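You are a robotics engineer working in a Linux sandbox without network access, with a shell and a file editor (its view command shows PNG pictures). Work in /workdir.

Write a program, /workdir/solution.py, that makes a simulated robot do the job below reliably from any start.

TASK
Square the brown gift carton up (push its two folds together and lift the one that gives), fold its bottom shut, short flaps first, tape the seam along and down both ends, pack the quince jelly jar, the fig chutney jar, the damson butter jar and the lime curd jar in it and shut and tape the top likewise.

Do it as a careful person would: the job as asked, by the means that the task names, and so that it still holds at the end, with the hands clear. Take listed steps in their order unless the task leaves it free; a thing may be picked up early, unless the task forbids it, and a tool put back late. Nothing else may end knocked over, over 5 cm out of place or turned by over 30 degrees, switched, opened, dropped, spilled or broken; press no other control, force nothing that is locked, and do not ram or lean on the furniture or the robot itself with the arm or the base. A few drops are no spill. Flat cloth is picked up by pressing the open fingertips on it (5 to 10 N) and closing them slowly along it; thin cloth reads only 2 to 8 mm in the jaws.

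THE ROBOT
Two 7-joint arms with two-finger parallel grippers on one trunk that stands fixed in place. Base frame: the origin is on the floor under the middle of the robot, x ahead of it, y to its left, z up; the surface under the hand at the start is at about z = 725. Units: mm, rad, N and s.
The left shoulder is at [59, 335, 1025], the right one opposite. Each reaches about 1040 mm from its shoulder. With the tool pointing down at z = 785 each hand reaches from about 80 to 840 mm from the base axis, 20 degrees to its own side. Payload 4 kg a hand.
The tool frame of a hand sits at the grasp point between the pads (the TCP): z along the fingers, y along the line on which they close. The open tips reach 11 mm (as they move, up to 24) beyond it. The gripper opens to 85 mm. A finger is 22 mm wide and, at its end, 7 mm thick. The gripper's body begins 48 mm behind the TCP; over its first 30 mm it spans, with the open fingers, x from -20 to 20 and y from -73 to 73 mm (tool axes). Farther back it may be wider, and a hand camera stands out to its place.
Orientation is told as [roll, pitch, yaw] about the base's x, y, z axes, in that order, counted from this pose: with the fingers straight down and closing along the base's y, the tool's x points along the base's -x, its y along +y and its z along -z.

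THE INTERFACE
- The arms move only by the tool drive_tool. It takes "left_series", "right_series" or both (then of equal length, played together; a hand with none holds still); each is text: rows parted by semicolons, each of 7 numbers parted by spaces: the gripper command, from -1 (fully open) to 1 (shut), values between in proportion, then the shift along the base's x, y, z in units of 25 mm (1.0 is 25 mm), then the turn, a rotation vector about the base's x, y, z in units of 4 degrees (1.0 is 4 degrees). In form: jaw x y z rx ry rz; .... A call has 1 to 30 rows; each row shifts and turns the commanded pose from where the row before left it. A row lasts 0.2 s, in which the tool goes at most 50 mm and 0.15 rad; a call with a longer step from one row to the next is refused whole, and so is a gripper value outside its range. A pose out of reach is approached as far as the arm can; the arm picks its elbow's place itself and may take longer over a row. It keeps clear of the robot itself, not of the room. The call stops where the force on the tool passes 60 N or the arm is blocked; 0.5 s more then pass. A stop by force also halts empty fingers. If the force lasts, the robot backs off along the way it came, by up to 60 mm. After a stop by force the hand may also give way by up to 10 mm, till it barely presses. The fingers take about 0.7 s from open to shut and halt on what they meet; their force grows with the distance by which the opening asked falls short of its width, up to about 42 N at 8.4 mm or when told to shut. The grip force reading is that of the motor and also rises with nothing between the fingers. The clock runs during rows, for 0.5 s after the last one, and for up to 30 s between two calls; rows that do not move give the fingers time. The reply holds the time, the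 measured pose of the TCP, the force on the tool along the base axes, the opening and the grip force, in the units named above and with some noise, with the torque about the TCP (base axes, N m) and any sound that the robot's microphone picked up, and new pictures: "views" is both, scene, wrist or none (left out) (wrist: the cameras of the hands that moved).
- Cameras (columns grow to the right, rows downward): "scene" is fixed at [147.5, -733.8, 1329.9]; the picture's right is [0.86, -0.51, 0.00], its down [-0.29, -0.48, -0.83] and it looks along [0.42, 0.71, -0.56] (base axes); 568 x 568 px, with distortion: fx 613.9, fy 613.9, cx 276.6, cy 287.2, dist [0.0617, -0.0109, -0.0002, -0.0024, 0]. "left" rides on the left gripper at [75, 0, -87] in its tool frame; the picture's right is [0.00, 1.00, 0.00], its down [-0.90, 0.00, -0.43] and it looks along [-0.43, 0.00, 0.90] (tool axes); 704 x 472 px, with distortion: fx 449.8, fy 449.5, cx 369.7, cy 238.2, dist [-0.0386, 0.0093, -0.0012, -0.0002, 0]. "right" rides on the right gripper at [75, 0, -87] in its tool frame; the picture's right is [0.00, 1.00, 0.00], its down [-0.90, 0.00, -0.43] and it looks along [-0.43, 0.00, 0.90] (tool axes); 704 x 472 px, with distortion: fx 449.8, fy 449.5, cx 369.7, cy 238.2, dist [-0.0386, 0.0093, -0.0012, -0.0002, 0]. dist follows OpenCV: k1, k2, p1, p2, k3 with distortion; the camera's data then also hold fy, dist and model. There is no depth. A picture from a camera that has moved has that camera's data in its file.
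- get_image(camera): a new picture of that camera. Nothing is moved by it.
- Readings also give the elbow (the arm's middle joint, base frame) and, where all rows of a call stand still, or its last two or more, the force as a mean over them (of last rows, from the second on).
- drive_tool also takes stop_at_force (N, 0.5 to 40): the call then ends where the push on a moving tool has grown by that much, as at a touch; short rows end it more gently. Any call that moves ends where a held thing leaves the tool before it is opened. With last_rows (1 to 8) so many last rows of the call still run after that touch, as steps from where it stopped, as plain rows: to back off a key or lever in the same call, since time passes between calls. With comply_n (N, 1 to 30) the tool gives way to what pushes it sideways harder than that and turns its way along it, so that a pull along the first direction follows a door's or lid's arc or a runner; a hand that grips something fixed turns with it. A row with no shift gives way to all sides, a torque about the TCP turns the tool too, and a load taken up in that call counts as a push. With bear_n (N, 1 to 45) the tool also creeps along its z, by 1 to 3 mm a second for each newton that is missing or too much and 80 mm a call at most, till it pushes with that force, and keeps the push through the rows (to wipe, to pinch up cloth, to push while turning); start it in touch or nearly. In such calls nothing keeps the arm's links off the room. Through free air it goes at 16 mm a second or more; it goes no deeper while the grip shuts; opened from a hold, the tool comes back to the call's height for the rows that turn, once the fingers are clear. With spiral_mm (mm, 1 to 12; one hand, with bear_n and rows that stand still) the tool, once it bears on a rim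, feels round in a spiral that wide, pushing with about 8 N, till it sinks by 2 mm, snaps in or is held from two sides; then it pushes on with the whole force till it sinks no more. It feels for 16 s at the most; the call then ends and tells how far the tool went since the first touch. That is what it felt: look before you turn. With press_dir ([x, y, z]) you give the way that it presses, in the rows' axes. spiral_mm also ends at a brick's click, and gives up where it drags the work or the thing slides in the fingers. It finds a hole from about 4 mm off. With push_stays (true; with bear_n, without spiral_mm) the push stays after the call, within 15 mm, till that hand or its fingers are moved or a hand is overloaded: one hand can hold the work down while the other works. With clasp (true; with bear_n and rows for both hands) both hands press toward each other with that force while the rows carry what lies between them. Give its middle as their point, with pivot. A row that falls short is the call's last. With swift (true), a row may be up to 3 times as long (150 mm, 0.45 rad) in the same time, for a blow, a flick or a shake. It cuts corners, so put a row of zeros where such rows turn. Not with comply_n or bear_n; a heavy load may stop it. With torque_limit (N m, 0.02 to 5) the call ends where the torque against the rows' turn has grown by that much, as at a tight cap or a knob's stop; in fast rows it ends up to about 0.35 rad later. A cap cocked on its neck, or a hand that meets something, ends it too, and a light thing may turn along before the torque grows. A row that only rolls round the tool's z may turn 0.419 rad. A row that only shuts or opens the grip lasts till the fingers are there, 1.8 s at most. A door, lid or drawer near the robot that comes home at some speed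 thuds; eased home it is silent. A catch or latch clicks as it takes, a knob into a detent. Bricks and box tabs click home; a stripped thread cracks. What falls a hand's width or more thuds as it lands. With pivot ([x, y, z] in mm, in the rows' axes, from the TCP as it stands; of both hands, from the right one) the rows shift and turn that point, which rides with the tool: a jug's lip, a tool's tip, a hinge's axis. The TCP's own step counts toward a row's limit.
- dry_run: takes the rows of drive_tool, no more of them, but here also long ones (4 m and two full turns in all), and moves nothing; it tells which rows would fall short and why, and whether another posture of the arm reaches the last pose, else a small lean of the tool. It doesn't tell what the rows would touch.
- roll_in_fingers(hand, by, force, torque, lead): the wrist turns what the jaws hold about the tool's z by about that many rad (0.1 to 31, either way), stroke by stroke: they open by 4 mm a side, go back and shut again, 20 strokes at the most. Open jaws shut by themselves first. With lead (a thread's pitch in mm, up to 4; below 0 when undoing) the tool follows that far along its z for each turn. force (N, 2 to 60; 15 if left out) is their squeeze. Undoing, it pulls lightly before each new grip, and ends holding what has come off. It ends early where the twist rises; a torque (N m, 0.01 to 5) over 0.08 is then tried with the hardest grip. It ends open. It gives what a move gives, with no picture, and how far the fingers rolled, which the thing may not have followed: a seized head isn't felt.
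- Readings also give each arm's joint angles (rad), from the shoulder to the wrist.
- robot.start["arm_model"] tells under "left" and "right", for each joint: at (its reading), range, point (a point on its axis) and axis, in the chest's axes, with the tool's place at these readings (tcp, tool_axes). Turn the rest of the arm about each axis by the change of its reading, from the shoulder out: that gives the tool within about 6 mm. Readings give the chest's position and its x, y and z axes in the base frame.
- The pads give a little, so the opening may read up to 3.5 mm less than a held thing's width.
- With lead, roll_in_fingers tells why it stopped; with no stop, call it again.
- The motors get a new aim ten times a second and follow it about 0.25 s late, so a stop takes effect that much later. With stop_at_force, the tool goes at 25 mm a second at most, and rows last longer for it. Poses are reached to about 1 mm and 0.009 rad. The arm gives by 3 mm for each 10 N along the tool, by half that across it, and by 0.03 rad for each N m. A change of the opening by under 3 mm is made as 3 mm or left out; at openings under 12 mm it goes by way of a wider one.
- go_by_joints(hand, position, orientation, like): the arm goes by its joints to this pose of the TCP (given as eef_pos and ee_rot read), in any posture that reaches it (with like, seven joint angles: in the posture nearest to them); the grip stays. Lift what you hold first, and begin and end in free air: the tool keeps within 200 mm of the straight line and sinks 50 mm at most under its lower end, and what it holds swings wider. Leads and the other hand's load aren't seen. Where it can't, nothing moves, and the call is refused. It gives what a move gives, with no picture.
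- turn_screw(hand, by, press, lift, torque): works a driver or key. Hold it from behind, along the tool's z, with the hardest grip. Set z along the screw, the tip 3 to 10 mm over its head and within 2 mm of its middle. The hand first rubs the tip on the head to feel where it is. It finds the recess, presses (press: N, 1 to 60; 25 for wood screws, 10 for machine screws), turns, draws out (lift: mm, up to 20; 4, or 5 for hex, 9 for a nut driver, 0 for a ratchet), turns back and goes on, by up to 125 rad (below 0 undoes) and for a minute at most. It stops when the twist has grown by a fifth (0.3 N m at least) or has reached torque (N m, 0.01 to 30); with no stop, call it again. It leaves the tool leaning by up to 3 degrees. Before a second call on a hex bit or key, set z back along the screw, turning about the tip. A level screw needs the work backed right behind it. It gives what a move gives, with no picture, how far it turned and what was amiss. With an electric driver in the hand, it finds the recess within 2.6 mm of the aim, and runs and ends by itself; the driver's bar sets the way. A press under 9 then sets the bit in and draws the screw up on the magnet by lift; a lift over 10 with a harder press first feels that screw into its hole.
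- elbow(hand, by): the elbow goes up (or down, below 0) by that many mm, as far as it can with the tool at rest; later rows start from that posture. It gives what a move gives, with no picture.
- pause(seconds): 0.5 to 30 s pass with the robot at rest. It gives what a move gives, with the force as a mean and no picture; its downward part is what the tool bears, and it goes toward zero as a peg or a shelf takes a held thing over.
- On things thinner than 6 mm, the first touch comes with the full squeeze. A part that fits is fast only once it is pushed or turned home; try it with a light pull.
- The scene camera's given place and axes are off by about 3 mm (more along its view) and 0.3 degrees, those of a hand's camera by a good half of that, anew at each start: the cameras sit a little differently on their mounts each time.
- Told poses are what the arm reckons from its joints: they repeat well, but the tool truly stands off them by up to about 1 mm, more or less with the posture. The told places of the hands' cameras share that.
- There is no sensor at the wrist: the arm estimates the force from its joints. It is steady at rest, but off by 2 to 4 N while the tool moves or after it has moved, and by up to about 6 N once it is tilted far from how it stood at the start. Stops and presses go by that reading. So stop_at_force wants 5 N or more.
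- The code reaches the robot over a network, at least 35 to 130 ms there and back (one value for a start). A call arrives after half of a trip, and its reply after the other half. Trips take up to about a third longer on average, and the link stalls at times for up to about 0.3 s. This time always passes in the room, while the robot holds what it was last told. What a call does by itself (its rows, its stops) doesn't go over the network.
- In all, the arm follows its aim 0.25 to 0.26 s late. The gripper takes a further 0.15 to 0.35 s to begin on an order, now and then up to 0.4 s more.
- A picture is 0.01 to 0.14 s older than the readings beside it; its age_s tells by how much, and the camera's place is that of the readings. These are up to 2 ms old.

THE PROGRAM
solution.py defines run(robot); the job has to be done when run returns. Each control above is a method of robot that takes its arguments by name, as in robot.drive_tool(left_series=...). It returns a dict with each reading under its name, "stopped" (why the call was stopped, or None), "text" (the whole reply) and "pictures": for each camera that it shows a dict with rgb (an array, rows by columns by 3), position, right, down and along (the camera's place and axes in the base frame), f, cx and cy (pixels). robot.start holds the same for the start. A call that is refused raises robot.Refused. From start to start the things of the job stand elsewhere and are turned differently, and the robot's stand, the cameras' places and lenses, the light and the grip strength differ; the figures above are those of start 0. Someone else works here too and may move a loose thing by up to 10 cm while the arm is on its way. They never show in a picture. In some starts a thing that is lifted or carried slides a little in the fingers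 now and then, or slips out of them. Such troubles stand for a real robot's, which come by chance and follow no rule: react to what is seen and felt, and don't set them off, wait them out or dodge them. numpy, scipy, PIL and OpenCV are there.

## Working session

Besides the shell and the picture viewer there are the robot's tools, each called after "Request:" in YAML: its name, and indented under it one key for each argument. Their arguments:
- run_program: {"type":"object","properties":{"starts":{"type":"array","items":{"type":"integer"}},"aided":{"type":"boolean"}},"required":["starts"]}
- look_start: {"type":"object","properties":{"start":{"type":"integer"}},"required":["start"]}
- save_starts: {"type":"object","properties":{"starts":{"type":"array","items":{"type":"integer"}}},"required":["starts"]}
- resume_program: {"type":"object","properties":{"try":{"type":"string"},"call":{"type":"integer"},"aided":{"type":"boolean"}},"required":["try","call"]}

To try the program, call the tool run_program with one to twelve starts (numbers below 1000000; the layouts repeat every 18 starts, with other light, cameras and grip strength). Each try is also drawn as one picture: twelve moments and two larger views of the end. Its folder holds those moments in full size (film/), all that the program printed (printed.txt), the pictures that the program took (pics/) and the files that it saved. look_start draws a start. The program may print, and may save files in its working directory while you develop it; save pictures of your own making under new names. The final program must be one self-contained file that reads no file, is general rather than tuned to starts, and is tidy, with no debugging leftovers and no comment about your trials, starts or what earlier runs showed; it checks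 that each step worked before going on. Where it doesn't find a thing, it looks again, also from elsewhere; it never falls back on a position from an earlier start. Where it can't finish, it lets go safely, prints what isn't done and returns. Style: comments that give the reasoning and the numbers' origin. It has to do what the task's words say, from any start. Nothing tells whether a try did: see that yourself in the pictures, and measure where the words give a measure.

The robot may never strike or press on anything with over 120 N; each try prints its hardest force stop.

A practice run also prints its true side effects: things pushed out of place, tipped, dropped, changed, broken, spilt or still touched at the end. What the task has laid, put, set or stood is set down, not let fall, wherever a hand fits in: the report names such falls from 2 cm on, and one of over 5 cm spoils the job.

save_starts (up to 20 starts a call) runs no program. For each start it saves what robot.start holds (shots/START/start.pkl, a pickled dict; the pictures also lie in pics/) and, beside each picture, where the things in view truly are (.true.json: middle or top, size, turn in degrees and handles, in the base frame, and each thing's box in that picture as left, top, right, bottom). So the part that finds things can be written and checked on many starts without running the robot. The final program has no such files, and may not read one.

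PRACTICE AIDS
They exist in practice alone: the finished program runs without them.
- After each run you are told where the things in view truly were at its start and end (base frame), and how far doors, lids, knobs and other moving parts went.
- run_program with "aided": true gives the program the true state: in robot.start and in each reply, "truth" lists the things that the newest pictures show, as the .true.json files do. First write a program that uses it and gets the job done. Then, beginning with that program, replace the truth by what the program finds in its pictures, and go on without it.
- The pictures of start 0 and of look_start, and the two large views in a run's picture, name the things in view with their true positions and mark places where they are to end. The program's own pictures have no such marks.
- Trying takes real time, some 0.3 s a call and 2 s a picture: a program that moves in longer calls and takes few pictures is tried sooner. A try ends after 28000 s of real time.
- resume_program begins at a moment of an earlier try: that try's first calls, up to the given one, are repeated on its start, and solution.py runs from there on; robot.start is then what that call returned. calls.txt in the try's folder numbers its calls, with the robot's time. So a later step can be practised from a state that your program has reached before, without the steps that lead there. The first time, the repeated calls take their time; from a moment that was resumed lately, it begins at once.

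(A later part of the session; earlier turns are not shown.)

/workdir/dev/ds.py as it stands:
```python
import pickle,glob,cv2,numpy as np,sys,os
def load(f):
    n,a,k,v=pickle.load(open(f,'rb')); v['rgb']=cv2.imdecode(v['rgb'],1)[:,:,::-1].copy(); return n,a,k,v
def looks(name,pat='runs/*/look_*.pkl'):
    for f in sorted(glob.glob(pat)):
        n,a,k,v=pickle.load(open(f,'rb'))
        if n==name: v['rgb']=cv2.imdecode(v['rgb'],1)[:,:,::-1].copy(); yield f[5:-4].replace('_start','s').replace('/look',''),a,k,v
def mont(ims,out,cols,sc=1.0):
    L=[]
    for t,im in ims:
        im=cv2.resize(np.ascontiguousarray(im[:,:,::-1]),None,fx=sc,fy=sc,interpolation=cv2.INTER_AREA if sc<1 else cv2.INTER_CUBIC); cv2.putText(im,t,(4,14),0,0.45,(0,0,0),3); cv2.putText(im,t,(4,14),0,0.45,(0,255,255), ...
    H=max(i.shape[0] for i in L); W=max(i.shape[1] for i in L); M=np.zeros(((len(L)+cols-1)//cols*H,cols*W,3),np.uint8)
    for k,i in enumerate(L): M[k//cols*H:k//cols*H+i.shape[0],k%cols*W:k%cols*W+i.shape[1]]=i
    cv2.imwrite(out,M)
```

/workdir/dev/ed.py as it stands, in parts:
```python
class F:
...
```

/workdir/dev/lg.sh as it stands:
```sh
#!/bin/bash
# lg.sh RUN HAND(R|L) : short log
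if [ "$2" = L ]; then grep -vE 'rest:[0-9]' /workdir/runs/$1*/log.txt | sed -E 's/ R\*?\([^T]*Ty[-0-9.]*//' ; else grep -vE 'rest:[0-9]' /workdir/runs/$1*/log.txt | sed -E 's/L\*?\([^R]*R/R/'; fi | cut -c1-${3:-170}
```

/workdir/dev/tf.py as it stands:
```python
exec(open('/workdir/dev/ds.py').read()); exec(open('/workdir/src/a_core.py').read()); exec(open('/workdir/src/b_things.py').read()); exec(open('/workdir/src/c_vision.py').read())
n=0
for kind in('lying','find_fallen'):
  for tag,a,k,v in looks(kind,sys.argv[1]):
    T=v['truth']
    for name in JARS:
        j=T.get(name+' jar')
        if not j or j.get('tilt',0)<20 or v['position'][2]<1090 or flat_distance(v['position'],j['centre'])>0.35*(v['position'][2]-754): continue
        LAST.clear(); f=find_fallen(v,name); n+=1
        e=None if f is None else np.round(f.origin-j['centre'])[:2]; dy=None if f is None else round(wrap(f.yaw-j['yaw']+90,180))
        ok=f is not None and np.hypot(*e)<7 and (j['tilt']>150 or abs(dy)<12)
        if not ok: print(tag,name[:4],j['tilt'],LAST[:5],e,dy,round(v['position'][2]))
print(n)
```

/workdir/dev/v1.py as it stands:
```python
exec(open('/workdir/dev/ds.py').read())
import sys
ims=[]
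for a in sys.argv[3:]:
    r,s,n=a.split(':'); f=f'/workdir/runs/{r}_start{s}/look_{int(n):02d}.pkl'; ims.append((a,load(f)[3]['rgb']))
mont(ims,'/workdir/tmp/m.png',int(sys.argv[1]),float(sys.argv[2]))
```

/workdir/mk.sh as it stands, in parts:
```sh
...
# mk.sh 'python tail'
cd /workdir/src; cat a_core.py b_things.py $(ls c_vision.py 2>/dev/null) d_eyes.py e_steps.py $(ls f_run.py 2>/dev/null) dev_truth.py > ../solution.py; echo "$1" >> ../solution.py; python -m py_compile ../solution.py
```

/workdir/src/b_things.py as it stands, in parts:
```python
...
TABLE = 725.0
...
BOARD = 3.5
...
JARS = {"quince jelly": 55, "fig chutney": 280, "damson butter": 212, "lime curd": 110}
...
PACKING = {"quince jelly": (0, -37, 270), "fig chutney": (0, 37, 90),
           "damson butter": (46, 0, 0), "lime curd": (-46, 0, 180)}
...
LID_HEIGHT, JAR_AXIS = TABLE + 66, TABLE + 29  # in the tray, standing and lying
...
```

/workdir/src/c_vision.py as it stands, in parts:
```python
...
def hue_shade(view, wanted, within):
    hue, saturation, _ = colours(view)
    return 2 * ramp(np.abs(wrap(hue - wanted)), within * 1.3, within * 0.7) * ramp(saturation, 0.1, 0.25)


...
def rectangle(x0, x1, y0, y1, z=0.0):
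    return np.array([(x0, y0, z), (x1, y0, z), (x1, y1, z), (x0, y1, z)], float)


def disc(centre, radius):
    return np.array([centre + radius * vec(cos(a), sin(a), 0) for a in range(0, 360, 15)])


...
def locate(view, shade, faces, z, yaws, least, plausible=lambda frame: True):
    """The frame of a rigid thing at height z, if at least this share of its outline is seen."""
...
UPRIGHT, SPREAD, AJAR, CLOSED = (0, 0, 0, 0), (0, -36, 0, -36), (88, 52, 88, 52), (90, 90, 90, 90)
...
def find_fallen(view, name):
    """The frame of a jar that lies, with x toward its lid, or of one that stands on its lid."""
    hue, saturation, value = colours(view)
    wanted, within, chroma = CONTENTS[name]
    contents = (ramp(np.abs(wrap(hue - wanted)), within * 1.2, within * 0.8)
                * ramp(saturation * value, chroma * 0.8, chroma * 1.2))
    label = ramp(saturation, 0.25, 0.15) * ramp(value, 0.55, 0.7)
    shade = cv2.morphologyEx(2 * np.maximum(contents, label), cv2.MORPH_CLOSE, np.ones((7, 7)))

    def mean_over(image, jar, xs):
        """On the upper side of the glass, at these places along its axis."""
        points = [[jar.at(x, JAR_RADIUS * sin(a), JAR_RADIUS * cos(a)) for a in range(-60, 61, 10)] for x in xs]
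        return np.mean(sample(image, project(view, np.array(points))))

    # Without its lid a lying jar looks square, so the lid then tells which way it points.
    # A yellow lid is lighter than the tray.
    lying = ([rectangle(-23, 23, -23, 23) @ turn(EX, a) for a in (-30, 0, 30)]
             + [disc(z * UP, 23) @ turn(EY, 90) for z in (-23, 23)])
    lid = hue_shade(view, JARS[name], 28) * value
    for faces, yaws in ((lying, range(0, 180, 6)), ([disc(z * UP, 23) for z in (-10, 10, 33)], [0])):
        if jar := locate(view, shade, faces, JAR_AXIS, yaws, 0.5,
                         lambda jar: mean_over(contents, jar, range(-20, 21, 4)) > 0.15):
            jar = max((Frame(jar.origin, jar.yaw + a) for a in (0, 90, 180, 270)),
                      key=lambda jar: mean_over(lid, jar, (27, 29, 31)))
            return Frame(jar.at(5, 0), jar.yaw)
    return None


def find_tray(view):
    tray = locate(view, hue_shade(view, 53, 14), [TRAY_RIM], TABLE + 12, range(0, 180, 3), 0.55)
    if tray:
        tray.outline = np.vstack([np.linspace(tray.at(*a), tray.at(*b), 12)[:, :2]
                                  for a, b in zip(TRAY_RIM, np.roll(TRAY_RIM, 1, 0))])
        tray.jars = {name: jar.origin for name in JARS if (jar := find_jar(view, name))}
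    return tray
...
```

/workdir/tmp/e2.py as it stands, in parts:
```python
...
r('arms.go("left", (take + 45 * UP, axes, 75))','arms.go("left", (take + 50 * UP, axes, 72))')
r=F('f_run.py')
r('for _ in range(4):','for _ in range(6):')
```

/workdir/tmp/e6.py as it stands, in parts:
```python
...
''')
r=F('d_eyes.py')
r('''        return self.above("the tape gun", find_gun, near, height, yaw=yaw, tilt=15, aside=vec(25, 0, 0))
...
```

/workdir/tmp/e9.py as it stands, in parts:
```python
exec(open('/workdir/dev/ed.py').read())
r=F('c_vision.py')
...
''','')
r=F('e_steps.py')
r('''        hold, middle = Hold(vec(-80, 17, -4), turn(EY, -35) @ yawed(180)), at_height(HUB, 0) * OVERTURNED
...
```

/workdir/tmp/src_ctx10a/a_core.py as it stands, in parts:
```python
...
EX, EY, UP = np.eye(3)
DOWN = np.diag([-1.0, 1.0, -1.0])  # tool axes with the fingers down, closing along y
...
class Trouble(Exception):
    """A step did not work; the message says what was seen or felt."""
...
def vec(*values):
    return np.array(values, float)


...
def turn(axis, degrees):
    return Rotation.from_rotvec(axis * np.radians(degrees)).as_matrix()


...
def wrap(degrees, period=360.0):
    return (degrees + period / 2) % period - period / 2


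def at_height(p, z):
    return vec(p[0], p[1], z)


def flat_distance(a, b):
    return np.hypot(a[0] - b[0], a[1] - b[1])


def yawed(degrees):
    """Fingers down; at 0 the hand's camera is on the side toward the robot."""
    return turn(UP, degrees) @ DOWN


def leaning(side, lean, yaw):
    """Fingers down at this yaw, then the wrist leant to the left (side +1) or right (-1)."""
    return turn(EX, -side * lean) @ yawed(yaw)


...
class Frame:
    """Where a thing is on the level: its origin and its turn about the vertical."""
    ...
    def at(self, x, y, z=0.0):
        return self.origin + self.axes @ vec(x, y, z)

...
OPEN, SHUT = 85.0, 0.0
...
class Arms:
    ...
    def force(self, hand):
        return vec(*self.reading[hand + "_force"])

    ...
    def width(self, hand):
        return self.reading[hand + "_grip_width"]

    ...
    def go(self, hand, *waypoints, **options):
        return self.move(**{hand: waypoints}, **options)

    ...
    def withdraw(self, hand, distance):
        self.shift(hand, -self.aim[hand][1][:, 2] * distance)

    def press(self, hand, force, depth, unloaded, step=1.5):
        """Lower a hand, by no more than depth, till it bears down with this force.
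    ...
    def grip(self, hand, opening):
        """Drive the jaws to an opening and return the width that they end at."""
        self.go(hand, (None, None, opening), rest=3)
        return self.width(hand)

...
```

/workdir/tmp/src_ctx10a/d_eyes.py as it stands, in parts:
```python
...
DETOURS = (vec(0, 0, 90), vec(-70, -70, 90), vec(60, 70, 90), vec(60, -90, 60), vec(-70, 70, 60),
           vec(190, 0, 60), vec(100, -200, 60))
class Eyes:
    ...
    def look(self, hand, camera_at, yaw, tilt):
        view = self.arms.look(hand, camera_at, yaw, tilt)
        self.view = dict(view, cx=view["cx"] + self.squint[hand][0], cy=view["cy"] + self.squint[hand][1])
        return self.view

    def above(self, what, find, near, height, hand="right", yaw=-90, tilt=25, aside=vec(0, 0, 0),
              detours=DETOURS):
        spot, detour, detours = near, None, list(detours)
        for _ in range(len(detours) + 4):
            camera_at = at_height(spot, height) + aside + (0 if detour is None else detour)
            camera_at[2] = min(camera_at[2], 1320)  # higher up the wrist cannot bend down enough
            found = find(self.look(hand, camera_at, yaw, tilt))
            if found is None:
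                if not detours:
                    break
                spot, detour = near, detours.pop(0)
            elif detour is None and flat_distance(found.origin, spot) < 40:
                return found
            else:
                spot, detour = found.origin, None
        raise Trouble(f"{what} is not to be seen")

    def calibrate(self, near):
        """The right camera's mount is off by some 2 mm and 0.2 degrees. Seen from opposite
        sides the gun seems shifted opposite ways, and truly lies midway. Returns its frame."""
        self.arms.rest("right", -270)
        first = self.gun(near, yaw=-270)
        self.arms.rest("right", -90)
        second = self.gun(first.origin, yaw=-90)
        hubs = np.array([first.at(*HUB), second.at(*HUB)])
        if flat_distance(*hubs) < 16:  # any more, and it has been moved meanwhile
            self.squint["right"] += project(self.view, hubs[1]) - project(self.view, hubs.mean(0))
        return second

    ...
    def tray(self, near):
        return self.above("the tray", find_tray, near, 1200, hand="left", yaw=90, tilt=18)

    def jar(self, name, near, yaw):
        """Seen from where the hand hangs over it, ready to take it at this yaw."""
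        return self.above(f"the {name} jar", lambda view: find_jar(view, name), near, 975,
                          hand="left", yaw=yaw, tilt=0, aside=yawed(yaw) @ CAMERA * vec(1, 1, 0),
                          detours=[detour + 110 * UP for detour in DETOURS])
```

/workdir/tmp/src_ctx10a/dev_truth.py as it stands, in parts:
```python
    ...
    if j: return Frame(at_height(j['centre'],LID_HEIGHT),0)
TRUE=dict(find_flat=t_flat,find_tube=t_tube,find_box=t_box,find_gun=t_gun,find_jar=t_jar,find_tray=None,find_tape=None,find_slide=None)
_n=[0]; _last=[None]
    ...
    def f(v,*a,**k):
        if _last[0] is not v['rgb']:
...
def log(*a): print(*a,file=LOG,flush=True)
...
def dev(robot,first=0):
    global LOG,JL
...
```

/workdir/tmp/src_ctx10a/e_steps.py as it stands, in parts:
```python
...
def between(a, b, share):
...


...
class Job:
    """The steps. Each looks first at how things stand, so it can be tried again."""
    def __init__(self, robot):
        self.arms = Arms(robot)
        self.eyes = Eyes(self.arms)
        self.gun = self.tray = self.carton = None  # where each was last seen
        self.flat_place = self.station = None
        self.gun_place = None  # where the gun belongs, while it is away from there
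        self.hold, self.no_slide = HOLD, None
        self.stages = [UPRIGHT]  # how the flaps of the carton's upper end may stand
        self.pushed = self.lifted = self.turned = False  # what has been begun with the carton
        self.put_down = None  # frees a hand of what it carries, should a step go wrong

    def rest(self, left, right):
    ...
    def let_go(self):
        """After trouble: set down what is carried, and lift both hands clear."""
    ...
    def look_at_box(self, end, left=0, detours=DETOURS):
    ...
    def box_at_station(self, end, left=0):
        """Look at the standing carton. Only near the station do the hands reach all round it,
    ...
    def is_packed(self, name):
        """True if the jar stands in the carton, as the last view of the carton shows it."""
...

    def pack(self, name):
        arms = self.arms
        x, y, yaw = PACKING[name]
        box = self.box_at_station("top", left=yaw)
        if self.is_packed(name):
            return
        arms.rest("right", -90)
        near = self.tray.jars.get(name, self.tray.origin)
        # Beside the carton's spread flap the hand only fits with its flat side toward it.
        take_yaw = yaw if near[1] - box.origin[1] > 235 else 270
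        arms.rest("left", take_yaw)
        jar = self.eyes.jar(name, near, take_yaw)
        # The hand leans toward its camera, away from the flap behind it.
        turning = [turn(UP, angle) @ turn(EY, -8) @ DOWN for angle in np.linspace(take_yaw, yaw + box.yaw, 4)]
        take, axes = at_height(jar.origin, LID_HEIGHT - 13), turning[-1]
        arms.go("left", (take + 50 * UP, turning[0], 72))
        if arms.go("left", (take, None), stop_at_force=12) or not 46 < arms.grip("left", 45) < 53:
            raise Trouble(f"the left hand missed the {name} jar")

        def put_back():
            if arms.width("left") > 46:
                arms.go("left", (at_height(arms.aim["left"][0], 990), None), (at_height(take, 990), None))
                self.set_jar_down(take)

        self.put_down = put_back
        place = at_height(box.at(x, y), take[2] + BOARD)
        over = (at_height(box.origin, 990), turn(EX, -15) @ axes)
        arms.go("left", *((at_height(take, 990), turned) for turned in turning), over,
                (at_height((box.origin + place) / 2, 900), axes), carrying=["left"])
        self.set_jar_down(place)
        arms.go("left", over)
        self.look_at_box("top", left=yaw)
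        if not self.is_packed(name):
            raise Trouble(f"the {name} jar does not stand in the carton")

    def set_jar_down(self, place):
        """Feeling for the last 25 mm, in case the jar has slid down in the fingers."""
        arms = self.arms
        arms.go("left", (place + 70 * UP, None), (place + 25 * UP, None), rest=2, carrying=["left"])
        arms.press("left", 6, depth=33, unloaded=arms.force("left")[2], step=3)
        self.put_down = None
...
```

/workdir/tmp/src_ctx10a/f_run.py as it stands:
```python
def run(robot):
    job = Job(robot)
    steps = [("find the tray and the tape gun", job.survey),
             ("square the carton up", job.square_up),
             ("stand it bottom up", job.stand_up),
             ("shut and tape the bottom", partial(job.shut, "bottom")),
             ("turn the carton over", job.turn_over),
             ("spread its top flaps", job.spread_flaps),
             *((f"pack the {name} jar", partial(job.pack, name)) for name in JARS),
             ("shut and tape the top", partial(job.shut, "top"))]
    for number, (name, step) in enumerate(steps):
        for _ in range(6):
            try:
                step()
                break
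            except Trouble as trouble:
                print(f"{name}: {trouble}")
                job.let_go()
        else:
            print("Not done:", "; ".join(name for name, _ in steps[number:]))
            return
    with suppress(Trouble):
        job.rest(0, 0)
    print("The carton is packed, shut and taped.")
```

```bash
cd /workdir && python - <<'E'
exec(open('/workdir/dev/ed.py').read())
r=F('c_vision.py')
r("JAR_AXIS, yaws, 0.5,","JAR_AXIS, yaws, 0.45,")
r=F('d_eyes.py')
r.between('    def above(','    def calibrate(','''    def above(self, what, find, near, height, hand="right", yaw=-90, tilt=25, aside=vec(0, 0, 0),
              detours=DETOURS, any_view=False):
        """With any_view, a thing that glares from straight above counts as found from the side."""
        spot, detour, detours, glimpse = near, None, list(detours), None
        for _ in range(len(detours) + 4):
            camera_at = at_height(spot, height) + aside + (0 if detour is None else detour)
            camera_at[2] = min(camera_at[2], 1320)  # higher up the wrist cannot bend down enough
            found = find(self.look(hand, camera_at, yaw, tilt))
            if found and detour is None and flat_distance(found.origin, spot) < 40:
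                return found
            if found:
                spot, detour, glimpse = found.origin, None, found
            elif any_view and glimpse:
                return glimpse
            elif detours:
                spot, detour = near, detours.pop(0)
            else:
                break
        raise Trouble(f"{what} is not to be seen")

''')
r('''                          detours=[detour + 110 * UP for detour in DETOURS])
''','''                          detours=[detour + 110 * UP for detour in DETOURS], any_view=True)

    def fallen_jar(self, name, near):
        return self.above(f"the fallen {name} jar", lambda view: find_fallen(view, name), near, 1200,
                          hand="left", yaw=90, tilt=18, any_view=True)
''')
r=F('e_steps.py')
r('''        self.put_down = None  # frees a hand''','''        self.fallen = []  # jars that have slipped out of the hand and fallen over
        self.put_down = None  # frees a hand''')
r.between('    def pack(self, name):',None,'''    def pack(self, name):
        arms, jars = self.arms, self.tray.jars
        x, y, yaw = PACKING[name]
        box = self.box_at_station("top", left=yaw)
        if self.is_packed(name):
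            return
        arms.rest("right", -90)
        near = jars.pop(name, self.tray.origin)
        # Beside the carton's spread flap the hand only fits with its flat side toward it.
        take_yaw = yaw if near[1] - box.origin[1] > 235 else 270
        arms.rest("left", take_yaw)
        try:
            jar = self.eyes.jar(name, near, take_yaw)
        except Trouble:
            arms.rest("left", 90)
            jar = self.eyes.fallen_jar(name, near)
            if name in self.fallen:
                self.stand_jar_up(name, jar)
                return self.pack(name)
            jars[name] = jar.origin
            return self.fallen.append(name)

        def room(yaw):
            """How far the fingertips keep from the middles of the other jars; 42 mm is ample."""
            return min([42, *(flat_distance(Frame(jar.origin, yaw).at(0, 40 * side), other)
                              for other in jars.values() for side in (1, -1))])

        take_yaw = max(range(max(take_yaw - 90, 0), min(take_yaw + 90, 270) + 1, 15),
                       key=lambda other: room(other) - 0.01 * abs(other - take_yaw))
        jars[name] = jar.origin
        # The hand leans toward its camera, away from the flap behind it.
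        turning = [turn(UP, angle) @ turn(EY, -8) @ DOWN for angle in np.linspace(take_yaw, yaw + box.yaw, 4)]
        take, axes = at_height(jar.origin, LID_HEIGHT - 13), turning[-1]
        arms.go("left", (take + 50 * UP, turning[0], 72))
        self.grip_jar(take)
        place = at_height(box.at(x, y), take[2] + BOARD)
        over = (at_height(box.origin, 990), turn(EX, -15) @ axes)
        arms.go("left", *((at_height(take, 990), turned) for turned in turning), over,
                (at_height((box.origin + place) / 2, 900), axes), carrying=["left"])
        self.set_jar_down(place)
        arms.go("left", (place + 60 * UP, None), over)
        self.look_at_box("top", left=yaw)
        if not self.is_packed(name):
            raise Trouble(f"the {name} jar does not stand in the carton")
        del jars[name]

    def pack_fallen(self):
        """A jar that has fallen over waits till the others are out of the hand's way."""
        for name in self.fallen:
            self.pack(name)

    def stand_jar_up(self, name, jar):
        """Lay the jar in the tray with its lid toward the carton, and give it a quarter turn."""
        arms = self.arms
        # With its camera on the lid's side the hand ends that turn camera up.
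        # The jaws square up a jar whose yaw the wrist cannot quite reach.
        yaw = np.clip((jar.yaw + 225) % 360 - 45, -20, 290)
        arms.rest("left", np.clip(yaw, 0, 270))
        take, axes = jar.origin + 3 * UP, leaning(1, 15, yaw)
        spot = self.tray.jars[name] = at_height(self.tray.origin, take[2]) + 35 * EY
        arms.go("left", (take - 200 * axes[:, 2], axes, OPEN), (take - 50 * axes[:, 2], None))
        self.grip_jar(take)
        arms.go("left", (take + 70 * UP, None), *((spot + 70 * UP, turn(UP, angle) @ axes)
                                                  for angle in np.linspace(0, 90 - yaw, 4)), carrying=["left"])
        self.set_jar_down(spot)
        arms.go("left", (spot - 6 * EY, leaning(1, -30, 90), 72))
        self.grip_jar(spot - 6 * EY)
        arms.go("left", (spot + 70 * UP, None), (None, leaning(1, 60, 90)), carrying=["left"])
        self.set_jar_down(spot + 9 * UP)
        arms.go("left", (spot + 120 * UP, None, OPEN), (spot + 240 * UP, yawed(90)))

    def grip_jar(self, take):
        """The jaws are asked for 5 mm less than the jar's width, which is a squeeze of some 30 N."""
        arms = self.arms
        if arms.go("left", (take, None), stop_at_force=12) or not 46 < arms.grip("left", 45) < 55:
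            raise Trouble("the left hand missed the jar")

        def put_back(axes=arms.aim["left"][1]):
            if arms.width("left") > 46:
                arms.go("left", (at_height(arms.aim["left"][0], 990), None), (at_height(take, 990), axes))
                self.set_jar_down(take)

        self.put_down = put_back

    def set_jar_down(self, place):
        """Feeling for the last 25 mm, in case the jar has slid down in the fingers."""
        arms = self.arms
        arms.go("left", (place + 70 * UP, None), (place + 25 * UP, None), rest=2, carrying=["left"])
        arms.press("left", 6, depth=33, unloaded=arms.force("left")[2], step=3)
        self.put_down = None
        arms.grip("left", 62)
''')
r=F('f_run.py')
r('''             ("shut and tape the top"''','''             ("stand up and pack any jar that has fallen over", job.pack_fallen),
             ("shut and tape the top"''')
r=F('dev_truth.py')
r("find_slide=None)","find_slide=None,find_fallen=t_jar)")
E
grep -n "" runs/055_start2/calls.txt | sed -n '340,346p' | cut -c1-150; grep -E '^#|^==' runs/055_start2/log.txt | sed -n '/lime/,+3p' | tail -12 | cut -c1-170; cat dev/tail_gun.py
```

```text
340:340 829.8 s drive_tool
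341:341 831.6 s drive_tool
342:342 832.7 s drive_tool
343:343 833.7 s drive_tool
344:344 835.1 s drive_tool
345:345 836.1 s drive_tool
346:346 837.0 s go_by_joints
#52 find_jar lime curd None 0.0 true [499.0, -89.0, 791.0] 0.0 
== ('let_go', None) 372
== ('pack', 'lime curd') 374
#53 find_box top [470.6, -201.3, 823.0] -0.1  ([0.37, 0.21, 0.91, 0.91, 0.37, 0.41, 0.34, 0.38, 0.39, 0.29, 0.54, 0.48, 0.32, 0.21, 0.29, 0.35], [-3, 0, -37, 0, -38]) ERR
#53 find_jar lime curd None 0.0 true [499.0, -89.0, 791.0] 0.0 
#54 find_jar lime curd None 0.0 true [499.0, -89.0, 791.0] 0.0 
#55 find_jar lime curd None 0.0 true [499.0, -89.0, 791.0] 0.0 
#56 find_jar lime curd None 0.0 true [499.0, -89.0, 791.0] 0.0 
#57 find_jar lime curd None 0.27 true [499.0, -89.0, 791.0] 0.0 
#58 find_jar lime curd None 0.14 true [499.0, -89.0, 791.0] 0.0 
#59 find_jar lime curd None 0.0 true [499.0, -89.0, 791.0] 0.0 
== ('let_go', None) 387
def run(robot):
    job=Job(dev(robot,147)); job.station=vec(470,-216,TABLE); job.gun=job.gun_place=Frame((417,-553,GUN_HEIGHT),-2); job.carton=Frame((450,-215,892),0)
    job.rest(0,-180)
    job.tidy_gun()
```

```bash
cd /workdir && python - <<'E'
exec(open('/workdir/dev/ed.py').read())
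r=F('d_eyes.py')
r('''        return self.above(f"the fallen {name} jar", lambda view: find_fallen(view, name), near, 1200,
                          hand="left", yaw=90, tilt=18, any_view=True)
''','''        """Seen a little from the left, in case it has rolled under the carton's spread flap."""
        self.arms.rest("left", 270)
        return self.above(f"the fallen {name} jar", lambda view: find_fallen(view, name), near, 1200,
                          hand="left", yaw=270, tilt=12, aside=vec(0, 90, 0), any_view=True)
''')
r=F('e_steps.py')
r('''            arms.rest("left", 90)
            jar = self.eyes.fallen_jar(name, near)
            if name in self.fallen:
                self.stand_jar_up(name, jar)
                return self.pack(name)
            jars[name] = jar.origin
            return self.fallen.append(name)
''','''            jar = self.eyes.fallen_jar(name, near)
            jars[name] = jar.origin
            if name not in self.fallen:
                return self.fallen.append(name)
            spot = jars[name] = at_height(self.tray.origin, JAR_AXIS + 3) + 35 * EY
            if jar.origin[1] - box.origin[1] < 200:
                self.fetch_jar(jar, spot)
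                jar = self.eyes.fallen_jar(name, spot)
            self.stand_jar_up(jar, spot)
            raise Trouble(f"the {name} jar had to be stood up first") from None
''')
r.between('    def stand_jar_up(','        arms = self.arms\n        # With its camera','''    def fetch_jar(self, jar, spot):
        """Reach slantwise under the carton's flap for a lying jar, by its sides or by its ends."""
        arms, take = self.arms, jar.origin + 3 * UP
        axes = turn(UP, 270 + min(wrap(jar.yaw, 90), 25)) @ turn(EY, -42) @ DOWN
        outside = take + 70 * EY + 40 * UP
        arms.go("left", (outside + 150 * UP, axes, OPEN), (outside, None))
        self.grip_jar(take)
        arms.go("left", (outside, None), carrying=["left"])
        self.set_jar_down(spot)
        arms.go("left", (None, None, OPEN), rest=3)
        arms.withdraw("left", 100)

    def stand_jar_up(self, jar, spot):
        """Lay the jar on this spot with its lid toward the carton, and give it a quarter turn."""
''')
r('''        spot = self.tray.jars[name] = at_height(self.tray.origin, take[2]) + 35 * EY
''','')
r('not 46 < arms.grip("left", 45) < 55','not 46 < arms.grip("left", 45) < 65')
r('''        arms.grip("left", 62)
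''','''        arms.grip("left", arms.width("left") + 12)
''')
r('''        arms.go("left", (None, None, OPEN), rest=3)
        arms.withdraw("left", 100)
''','''        arms.withdraw("left", 100)
''')
E
cat > dev/tail_jar.py <<'E'
def attempts(job,f,n=6):
    for _ in range(n):
        try: f(); return True
        except Trouble as t: print(t); log('TROUBLE',t); job.let_go()
def run(robot):
    job=Job(dev(robot,346)); job.station=vec(478,-200,TABLE); job.carton=Frame(job.station,0); job.stages=[UPRIGHT,SPREAD]
    job.rest(90,-90); job.tray=job.eyes.tray(vec(450,110,0))
    print(attempts(job,partial(job.pack,'lime curd')),job.fallen); print(attempts(job,job.pack_fallen))
E
./mk.sh "$(cat dev/tail_jar.py)"
```

```text
(no output)
```

Request:
resume_program:
  try: "055_start2"
  call: 346
  aided: true

```text
start 2: the program ran to its end; ended at 1306 s after 233 calls; force stops 0; side effects: none; picture: runs/067_start2/film.png
truly, at the start (base frame, mm): brown gift carton middle [513.0, -157.0, 727.0], turned 177.0 degrees; quince jelly jar middle [432.0, 168.0, 760.0], turned 179.0 degrees; brown gift carton inside top [515.0, -115.0, 798.0], turned 177.0 degrees; fig chutney jar middle [347.0, 153.0, 760.0], turned -172.0 degrees; damson butter jar middle [448.0, 80.0, 760.0], turned -163.0 degrees; lime curd jar middle [364.0, 64.0, 760.0], turned -154.0 degrees; brown gift carton left top flap middle [535.0, -238.0, 733.0], turned to 0.0 degrees (shut 90.0, open 0.0); brown gift carton left wall middle [538.0, -158.0, 733.0], turned to 2.0 degrees (shut 90.0, open 0.0); brown gift carton front top flap middle [509.0, -241.0, 727.0], turned to 0.0 degrees (shut 90.0, open 0.0); yellow jar tray middle [398.0, 116.0, 731.0], turned -169.0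 degrees; brown gift carton back top flap middle [369.0, -234.0, 736.0], turned to 0.0 degrees (shut 90.0, open 0.0); brown gift carton back wall middle [373.0, -150.0, 736.0], turned to 178.0 degrees (shut 90.0, open 0.0); brown gift carton left bottom flap middle [542.0, -78.0, 733.0], turned to 0.0 degrees (shut 90.0, open 0.0); brown gift carton front bottom flap middle [517.0, -73.0, 727.0], turned to 0.0 degrees (shut 90.0, open 0.0); brown gift carton back bottom flap middle [377.0, -66.0, 736.0], turned to 0.0 degrees (shut 90.0, open 0.0); parcel leaflet middle [830.0, -250.0, 858.0], turned -90.0 degrees
truly, at the end (base frame, mm): brown gift carton middle [470.0, -280.0, 775.0], turned 179.0 degrees; quince jelly jar middle [471.0, -243.0, 760.0], turned 175.0 degrees; fig chutney jar middle [469.0, -169.0, 760.0], turned -170.0 degrees; damson butter jar middle [518.0, -207.0, 763.0], turned -164.0 degrees; lime curd jar middle [398.0, 144.0, 754.0], turned -37.0 degrees; brown gift carton front top flap middle [470.0, -301.0, 852.0], turned to -36.2 degrees (shut 90.0, open 0.0); brown gift carton left top flap middle [566.0, -210.0, 855.0], turned to -0.0 degrees (shut 90.0, open 0.0); brown gift carton right top flap middle [372.0, -206.0, 855.0], turned to 0.2 degrees (shut 90.0, open 0.0); red tape gun middle [484.0, -554.0, 754.0], turned 0.0 degrees; brown gift carton left wall middle [566.0, -210.0, 775.0], turned to 87.3 degrees (shut 90.0, open 0.0); brown gift carton back top flap middle [468.0, -116.0, 852.0], turned to -34.8 degrees (shut 90.0, open 0.0); yellow jar tray middle [402.0, 116.0, 731.0], turned -170.0 degrees; brown gift carton right wall middle [372.0, -206.0, 775.0], turned to 87.3 degrees (shut 90.0, open 0.0); brown gift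 carton front bottom flap middle [471.0, -244.0, 727.0], turned to 90.2 degrees (shut 90.0, open 0.0); brown gift carton left bottom flap middle [530.0, -211.0, 731.0], turned to 89.8 degrees (shut 90.0, open 0.0); brown gift carton right bottom flap middle [408.0, -205.0, 731.0], turned to 89.8 degrees (shut 90.0, open 0.0)
truly, parts that move: brown gift carton left top flap turns from 90 (shut) to 0 (open) degrees: 0 at the start, 0 to 0 on the way, -0 at the end; brown gift carton left wall turns from 90 (shut) to 0 (open) degrees: 2 at the start, 2 to 135 on the way, 87.3 at the end; brown gift carton front top flap turns from 90 (shut) to 0 (open) degrees: 0 at the start, -66.2 to 2.6 on the way, -36.2 at the end; brown gift carton back top flap turns from 90 (shut) to 0 (open) degrees: 0 at the start, -63.8 to 1.6 on the way, -34.8 at the end; brown gift carton back wall turns from 90 (shut) to 0 (open) degrees: 178 at the start, 45 to 178 on the way, 92.7 at the end; brown gift carton left bottom flap turns from 90 (shut) to 0 (open) degrees: 0 at the start, 0 to 99.8 on the way, 89.8 at the end; brown gift carton front bottom flap turns from 90 (shut) to 0 (open) degrees: 0 at the start, -1.5 to 90.6 on the way, 90.2 at the end; brown gift carton back bottom flap turns from 90 (shut) to 0 (open) degrees: 0 at the start, -3.9 to 90.3 on the way, 90.2 at the end
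True ['lime curd']
what was carried left the hand
the left hand missed the jar
the fallen lime curd jar is not to be seen
the fallen lime curd jar is not to be seen
the fallen lime curd jar is not to be seen
the fallen lime curd jar is not to be seen
None
```

```bash
cd /workdir && dev/lg.sh 067 L 150 | grep -vE 'find_jar|look:|jar:[0-9]+ .*w85.*look|set_jar_down|let_go' | head -60
```

```text
== ('rest', None) 346
==  350
[351] 847  L*(450,154,1094) F-2,1,-2 w85.2
#1 find_tray [400.8, 115.0, 737.0] 10.5  1.0 0.59 0.23 0.27 0.27 0.0 0.0 0.0 0.0 0.3 0.35 0.26 0.19 0.0 0.0 0.0 0.0 
[352] 849  L*(400,159,1094) F2,1,-2 w85.2
#2 find_tray [400.3, 115.2, 737.0] 10.5  1.0 0.42 0.5 0.35 0.19 0.0 0.0 0.0 0.0 0.0 0.21 0.26 0.3 0.0 0.0 0.0 0.0 
== ('pack', 'lime curd') 352
[357] 861 look_at_box:1124 L(449,151,1080) F0,1,-1 w85.2
#3 find_box top [468.7, -201.8, 823.0] -0.1  ([0.35, 0.36, 0.95, 0.95], [-3, 0, -37, 0, -38]) ERR [-0.3, -1.5, 0.0] -0.1
[358] 865 pack:1467 L(449,150,1080) F0,1,-1 w85.2
[359] 867 pack:1467 L(449,150,1080) F0,1,0 w85.2
[360] 868 pack:1471 L*(450,150,1080) F-0,1,-0 w85.2
[361] 869 pack:1471 L*(449,150,1080) F0,1,-1 w85.2
[362] 872 pack:1473 L*(401,115,888) F-1,3,1 w85.2
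[363] 874 pack:1473 L*(401,115,1088) F-1,0,-2 w85.2
[364] 875 pack:1473 L*(331,45,1088) F-0,3,-1 w85.2
[365] 877 pack:1473 L*(461,186,1088) F0,1,-1 w85.2
[366] 879 pack:1473 L*(462,25,1058) F-1,3,-1 w85.2
[367] 881 pack:1473 L*(331,186,1058) F0,-1,-1 w85.2
[368] 883 pack:1473 L*(591,116,1058) F-1,1,-1 w85.2
[369] 885 pack:1473 L*(500,-84,1058) F-0,1,-0 w85.2
[370] 888 pack:1475 L*(450,149,1080) F1,2,-0 w85.2
[371] 894 pack:1475 L*(450,149,1080) F-2,1,-2 w85.2
[372] 896 pack:1475 L*(401,151,1100) F-0,1,-0 w85.2
#12 find_fallen lime curd [460.6, 80.3, 754.0] 100.2  0.59 0.54 0.36 0.46 ERR [-38.4, 169.3, -37.0] 100.2
[373] 897 pack:1475 L*(461,116,1099) F-2,2,-2 w85.2
#13 find_fallen lime curd [497.8, -90.3, 754.0] 232.6  0.67 ERR [-1.2, -1.3, -37.0] -127.4
[374] 900 pack:1475 L*(494,-40,1100) F-2,2,-1 w85.2 left hand out of reach, approached as far as the arm can: row 5 (row 5: joint 6 at its end (1 is a
#14 find_fallen lime curd [496.6, -89.8, 754.0] 228.4  0.8 ERR [-2.4, -0.8, -37.0] -131.6
== ('pack_fallen', 'lime curd') 374
[379] 912 look_at_box:1124 L(450,150,1080) F1,-1,-1 w85.2
#15 find_box top [468.8, -201.5, 823.0] -0.0  ([0.38, 0.22, 0.92, 0.91], [-2, 0, -37, 0, -38]) ERR [-0.2, -1.3, 0.0] -0.0
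[380] 916 pack:1467 L(450,150,1080) F1,-1,-1 w85.2
[381] 918 pack:1467 L(450,150,1080) F1,-0,-1 w85.2
[382] 919 pack:1471 L*(450,150,1079) F1,-0,-1 w85.2
[383] 924 pack:1471 L*(450,150,1080) F0,3,-3 w85.2
[384] 927 pack:1473 L*(497,-90,890) F-1,7,6 w85.6
[385] 929 pack:1473 L*(496,-90,1087) F0,1,-2 w85.2
[386] 930 pack:1473 L*(426,-160,1087) F1,0,-0 w85.2
[387] 932 pack:1473 L*(557,-20,1087) F1,0,-2 w85.2
[388] 934 pack:1473 L*(555,-77,1076) F0,3,-2 w85.2 left hand out of reach, approached as far as the arm can: row 2 (row 2: joint 4, 6 at its end (1 is
[389] 936 pack:1473 L*(427,-20,1057) F0,1,-2 w85.2
[390] 938 pack:1473 L*(580,-62,1057) F-0,2,-1 w85.2 left hand out of reach, approached as far as the arm can: row 5 (row 5: joint 4, 6 at its end (1 i
[391] 939 pack:1473 L*(580,-63,1058) F-1,2,-1 w85.2 left hand out of reach, approached as far as the arm can: row 1 (row 1: joint 4, 6 at its end (1 i
[392] 942 pack:1475 L*(449,151,1080) F-0,1,-2 w85.2
[393] 943 pack:1475 L*(450,150,1080) F-0,1,-2 w85.2
[394] 948 pack:1475 L*(496,-54,1100) F0,3,-2 w85.2
#24 find_fallen lime curd [498.6, -89.9, 754.0] 230.4  0.85 ERR [-1.4, -0.9, -37.0] -129.6
[395] 951 fetch_jar:1520 L*(498,-20,798) F0,2,-4 w85.2
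[396] 955 grip_jar:1548 L*(498,-90,758) F2,3,-2 w85.2
[397] 957 grip_jar:1548 L*(499,-90,758) F2,3,-3 w49.2
[398] 958 fetch_jar:1522 L*(498,-20,798) F3,3,-4 w45.2 stopped in row 3 (left hand): the held thing left the tool; the commanded pose is now the measu
TROUBLE what was carried left the hand
== ('pack_fallen', 'lime curd') 402
[407] 973 look_at_box:1124 L(450,150,1080) F0,2,-2 w60.4
#25 find_box top [468.9, -209.7, 823.0] -1.4  ([0.35, 0.37, 0.92, 0.91], [-2, 0, -37, 0, -38]) ERR [-0.1, -1.7, 0.0] -0.2
[408] 976 pack:1467 L(450,150,1080) F0,1,-2 w60.4
[409] 977 pack:1467 L(450,150,1080) F-0,0,-2 w60.4
[410] 978 pack:1471 L*(450,150,1080) F-0,0,-2 w60.4
[411] 979 pack:1471 L*(450,150,1080) F-0,0,-2 w60.4
```

```bash
cd /workdir && dev/lg.sh 067 L 150 | grep -E 'find_fallen|fetch_jar|stand_jar|grip_jar|TROUBLE' | sed -n '9,30p'; python - <<'E'
exec(open('/workdir/dev/ds.py').read())
for n in (14,24,25,34,35,36):
    f=f'/workdir/runs/067_start2/look_{n:02d}.pkl'; nm,a,k,v=load(f); j=v['truth'].get('lime curd jar'); print(n,nm,j and (j['centre'],j['yaw'],j.get('tilt')))
E
python dev/v1.py 2 0.8 067:2:12 067:2:24 067:2:34 067:2:44
```

```text
TROUBLE what was carried left the hand
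#34 find_fallen lime curd [435.7, -40.2, 754.0] 143.4  0.63 ERR [-10.3, -1.2, -37.0] 143.4
#35 find_fallen lime curd [444.5, -39.5, 754.0] 235.5  0.9 ERR [-1.5, -0.5, -37.0] -124.5
[424] 1008 fetch_jar:1520 L*(443,30,796) F1,3,-3 w85.2
[425] 1012 grip_jar:1548 L*(444,-39,757) F1,4,-2 w85.2
[426] 1015 grip_jar:1548 L*(444,-39,758) F-0,3,-2 w50.8
[427] 1016 fetch_jar:1522 L*(444,31,797) F2,2,-5 w50.8
[438] 1030 fetch_jar:1524 L*(438,206,833) F1,1,-4 w62.8
#36 find_fallen lime curd [320.8, 174.4, 754.0] 101.2  0.72 0.51 ERR [-74.2, 31.4, -37.0] 101.2
#37 find_fallen lime curd None 0.82 0.38 0.41 0.38 0.28 0.39 0.29 0.21 true [395.0, 143.0, 791.0] 0.0 
[443] 1042 stand_jar_up:1532 L*(450,149,1080) F-2,0,-1 w85.2
[444] 1043 stand_jar_up:1532 L*(450,150,1080) F-2,3,-2 w85.2
[445] 1045 stand_jar_up:1534 L*(321,188,806) F0,4,-1 w85.2
[446] 1048 grip_jar:1548 L*(321,175,757) F2,2,-1 w85.2
[447] 1050 grip_jar:1548 L*(320,175,757) F0,2,-2 w45.6
TROUBLE the left hand missed the jar
#47 find_fallen lime curd [325.2, 174.4, 754.0] 101.2  0.66 0.47 ERR [-72.8, 30.4, -37.0] 101.2
#48 find_fallen lime curd [397.9, 143.7, 754.0] 233.4  0.8 ERR [-0.1, -0.3, -37.0] -126.6
#49 find_fallen lime curd [325.2, 175.6, 754.0] 98.1  0.82 0.59 ERR [-72.8, 31.6, -37.0] 98.1
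#50 find_fallen lime curd [397.4, 143.6, 754.0] 233.1  0.83 ERR [-0.6, -0.4, -37.0] -126.9
#51 find_fallen lime curd [333.5, 174.0, 754.0] 1.9  0.72 0.28 0.37 0.51 0.36 0.33 0.53 ERR [-64.5, 30.0, -37.0] 1.9
#52 find_fallen lime curd [397.8, 143.8, 754.0] 233.2  0.81 ERR [-0.2, -0.2, -37.0] -126.8
14 find_fallen ([499.0, -89.0, 750.0], 139.0, 90)
24 find_fallen ([500.0, -89.0, 750.0], 139.0, 90)
25 find_box ([446.0, -39.0, 750.0], -37.0, 90)
34 find_fallen ([446.0, -39.0, 750.0], -37.0, 90)
35 find_fallen ([446.0, -39.0, 750.0], -37.0, 90)
36 find_fallen ([395.0, 143.0, 754.0], -37.0, 90)
```

View /workdir/tmp/m.png

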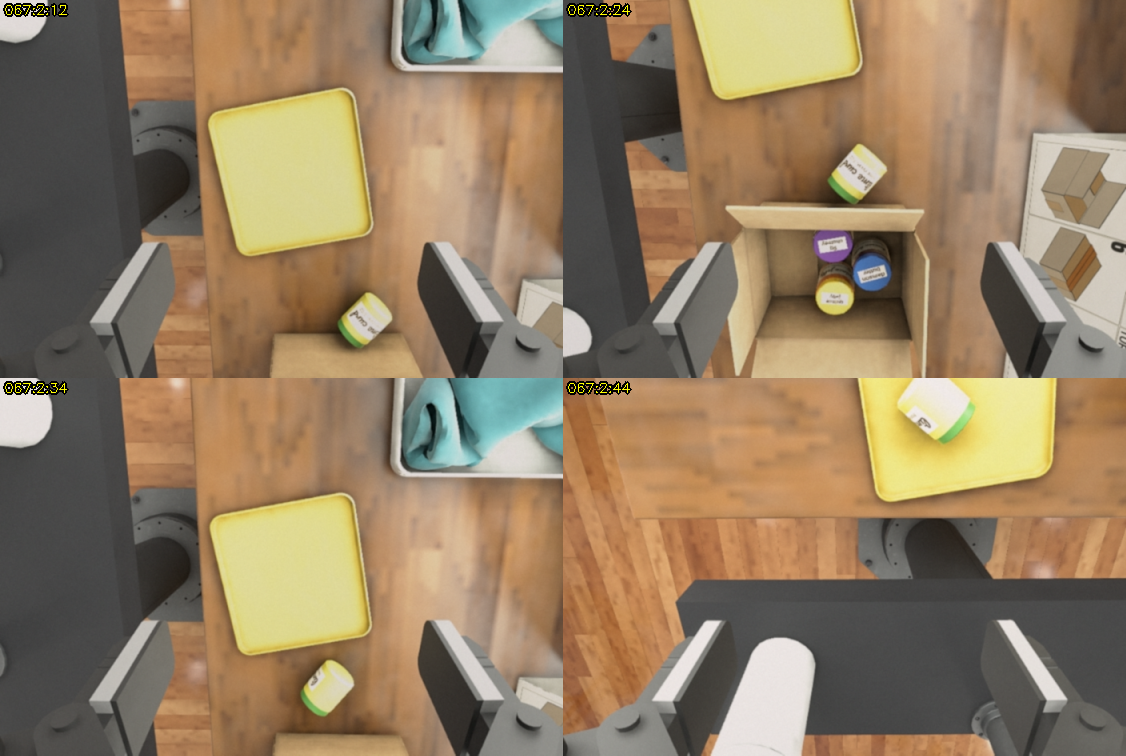

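```bash
cd /workdir && python - <<'E'
exec(open('/workdir/dev/ed.py').read())
r=F('c_vision.py')
r.between('    # Without its lid a lying jar looks square','def find_tray(','''    def is_filled(jar):
        return mean_over(contents, jar, range(-20, 21, 4)) > 0.15

    def lid_seen(jar):
        """Weighted by lightness, which tells a yellow lid from the tray."""
        return mean_over(hue_shade(view, JARS[name], 28) * value, jar, (27, 29, 31))

    def toward_lid(jar):
        """What is in a lying jar looks square, 46 mm each way."""
        return max((Frame(jar.origin, jar.yaw + a) for a in (0, 90, 180, 270)), key=lid_seen)

    ends = [disc(z * UP, 23) for z in (-23, 23)]
    lying = ([rectangle(-23, 23, -23, 23) @ turn(EX, a) for a in (-30, 0, 30)]
             + [end @ turn(EY, 90) for end in ends])
    if jar := locate(view, shade, lying, JAR_AXIS, range(0, 180, 6), 0.45,
                     lambda jar: is_filled(jar) and lid_seen(toward_lid(jar)) > 0.4):
        jar = toward_lid(jar)
        return Frame(jar.at(5, 0), jar.yaw)
    return locate(view, shade, [face + 10 * UP for face in (*ends, disc(0 * UP, 23))], JAR_AXIS, [0], 0.7, is_filled)


''')
r=F('d_eyes.py')
r("near, 975,","near, 1010,")
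r("detour + 110 * UP","detour + 75 * UP")
r=F('e_steps.py')
r("self.fallen = []  # jars that have slipped out of the hand and fallen over","self.strays = []  # jars that have slipped out of the hand and cannot be taken as they are")
r.between('    def pack(self, name):','        def room(yaw):','''    def pack(self, name):
        """True once the jar stands in the carton."""
        arms, jars = self.arms, self.tray.jars
        x, y, yaw = PACKING[name]
        box = self.box_at_station("top", left=yaw)
        if self.is_packed(name):
            return True
        arms.rest("right", -90)
        near, jar = jars.setdefault(name, self.tray.origin), None
        # Beside the carton's spread flap the hand only fits with its flat side toward it.
        take_yaw = yaw if near[1] - box.origin[1] > 235 else 270
        arms.rest("left", take_yaw)
        with suppress(Trouble):
            jar = self.eyes.jar(name, near, take_yaw)
        if jar is None or jar.origin[1] - box.origin[1] < 140:
            self.bring_back(name, jar or self.eyes.fallen_jar(name, near))
            return False
        jars[name] = jar.origin

''')
r('''                              for other in jars.values() for side in (1, -1))])''','''                              for other in jars.values() if other is not jar.origin for side in (1, -1))])''')
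r('''        jars[name] = jar.origin
        # The hand leans''','''        # The hand leans''')
r.between('        del jars[name]\n','    def stand_jar_up(','''        del jars[name]
        return True

    def pack_strays(self):
        for name in self.strays:
            if not any(self.pack(name) for _ in range(5)):
                raise Trouble(f"the {name} jar does not come to stand in the tray")

    def bring_back(self, name, jar):
        """A stray jar first waits till the others are out of the hand's way."""
        spot = at_height(self.tray.origin, JAR_AXIS) + 35 * EY
        if name not in self.strays:
            self.strays.append(name)
            spot = jar.origin
        elif jar.origin[1] - self.carton.origin[1] < 200:
            self.fetch_jar(jar, spot)
        else:
            self.stand_jar_up(jar, spot + 3 * UP)
        self.tray.jars[name] = spot

    def fetch_jar(self, jar, spot):
        """Reach slantwise under the carton's flap, and take the jar by its sides or by its ends."""
        arms, take = self.arms, at_height(jar.origin, JAR_AXIS)
        axes = turn(UP, 270 + min(wrap(jar.yaw, 90), 25)) @ turn(EY, -42) @ DOWN
        outside = take + 70 * EY + 40 * UP
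        arms.go("left", (outside + 150 * UP, axes, OPEN), (outside, None))
        self.grip_jar(take)
        arms.go("left", (outside, None), carrying=["left"])
        self.set_jar_down(spot + 4 * UP)
        arms.withdraw("left", 100)

''')
r("take, axes = jar.origin + 3 * UP, leaning(1, 15, yaw)","take, axes = at_height(jar.origin, spot[2]), leaning(1, 15, yaw)")
r=F('f_run.py')
r('("stand up and pack any jar that has fallen over", job.pack_fallen)','("pack any jar that has slipped and gone astray", job.pack_strays)')
E
sed -i 's/job.fallen/job.strays/; s/pack_fallen/pack_strays/' dev/tail_jar.py; python dev/tf.py 'runs/067*/look_*.pkl'; python dev/tf.py 'runs/058*/look_*.pkl' | grep -c None;  ./mk.sh "$(cat dev/tail_jar.py)"
```

```text
067s2_107 lime 90 [0.7, 0.53, 0.51, 0.26, 0.5] None None 1200
067s2_108 lime 90 [0.71, 0.48, 0.4, 0.38, 0.25] None None 1201
067s2_110 lime 90 [0.83, 0.42, 0.53, 0.61, 0.35] None None 1200
067s2_111 lime 90 [0.76, 0.47, 0.44, 0.33, 0.33] None None 1201
067s2_113 lime 90 [0.83, 0.41, 0.59, 0.47, 0.37] None None 1200
067s2_115 lime 90 [0.75, 0.4, 0.63, 0.46, 0.37] None None 1200
067s2_116 lime 90 [0.81, 0.47, 0.38, 0.36, 0.36] None None 1201
067s2_36 lime 90 [0.72, 0.51, 0.56, 0.47, 0.42] None None 1200
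067s2_37 lime 90 [0.82, 0.38, 0.41, 0.38, 0.35] None None 1200
067s2_47 lime 90 [0.66, 0.47, 0.53, 0.48, 0.53] None None 1201
067s2_49 lime 90 [0.82, 0.59, 0.4, 0.57, 0.65] None None 1200
067s2_51 lime 90 [0.72, 0.28, 0.37, 0.51, 0.4] None None 1200
067s2_53 lime 90 [0.83, 0.46, 0.52, 0.47, 0.32] None None 1200
067s2_55 lime 90 [0.71, 0.6, 0.6, 0.38, 0.45] None None 1200
067s2_57 lime 90 [0.73, 0.55, 0.63, 0.37, 0.4] None None 1200
067s2_67 lime 90 [0.66, 0.46, 0.51, 0.45, 0.51] None None 1200
067s2_69 lime 90 [0.8, 0.4, 0.56, 0.46, 0.39] None None 1200
067s2_70 lime 90 [0.78, 0.5, 0.43, 0.4, 0.37] None None 1200
067s2_72 lime 90 [0.78, 0.39, 0.57, 0.48, 0.31] None None 1200
067s2_74 lime 90 [0.73, 0.43, 0.53, 0.43, 0.38] None None 1199
067s2_75 lime 90 [0.79, 0.32, 0.47, 0.34, 0.36] None None 1200
067s2_77 lime 90 [0.71, 0.41, 0.61, 0.47, 0.37] None None 1200
067s2_87 lime 90 [0.76, 0.48, 0.5, 0.47, 0.51] None None 1201
067s2_89 lime 90 [0.76, 0.49, 0.54, 0.48, 0.42] None None 1201
067s2_91 lime 90 [0.8, 0.39, 0.51, 0.52, 0.41] None None 1201
067s2_93 lime 90 [0.72, 0.52, 0.51, 0.47, 0.39] None None 1200
067s2_95 lime 90 [0.81, 0.51, 0.41, 0.48, 0.39] None None 1201
067s2_97 lime 90 [0.81, 0.63, 0.48, 0.48, 0.4] None None 1200
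49
8
```

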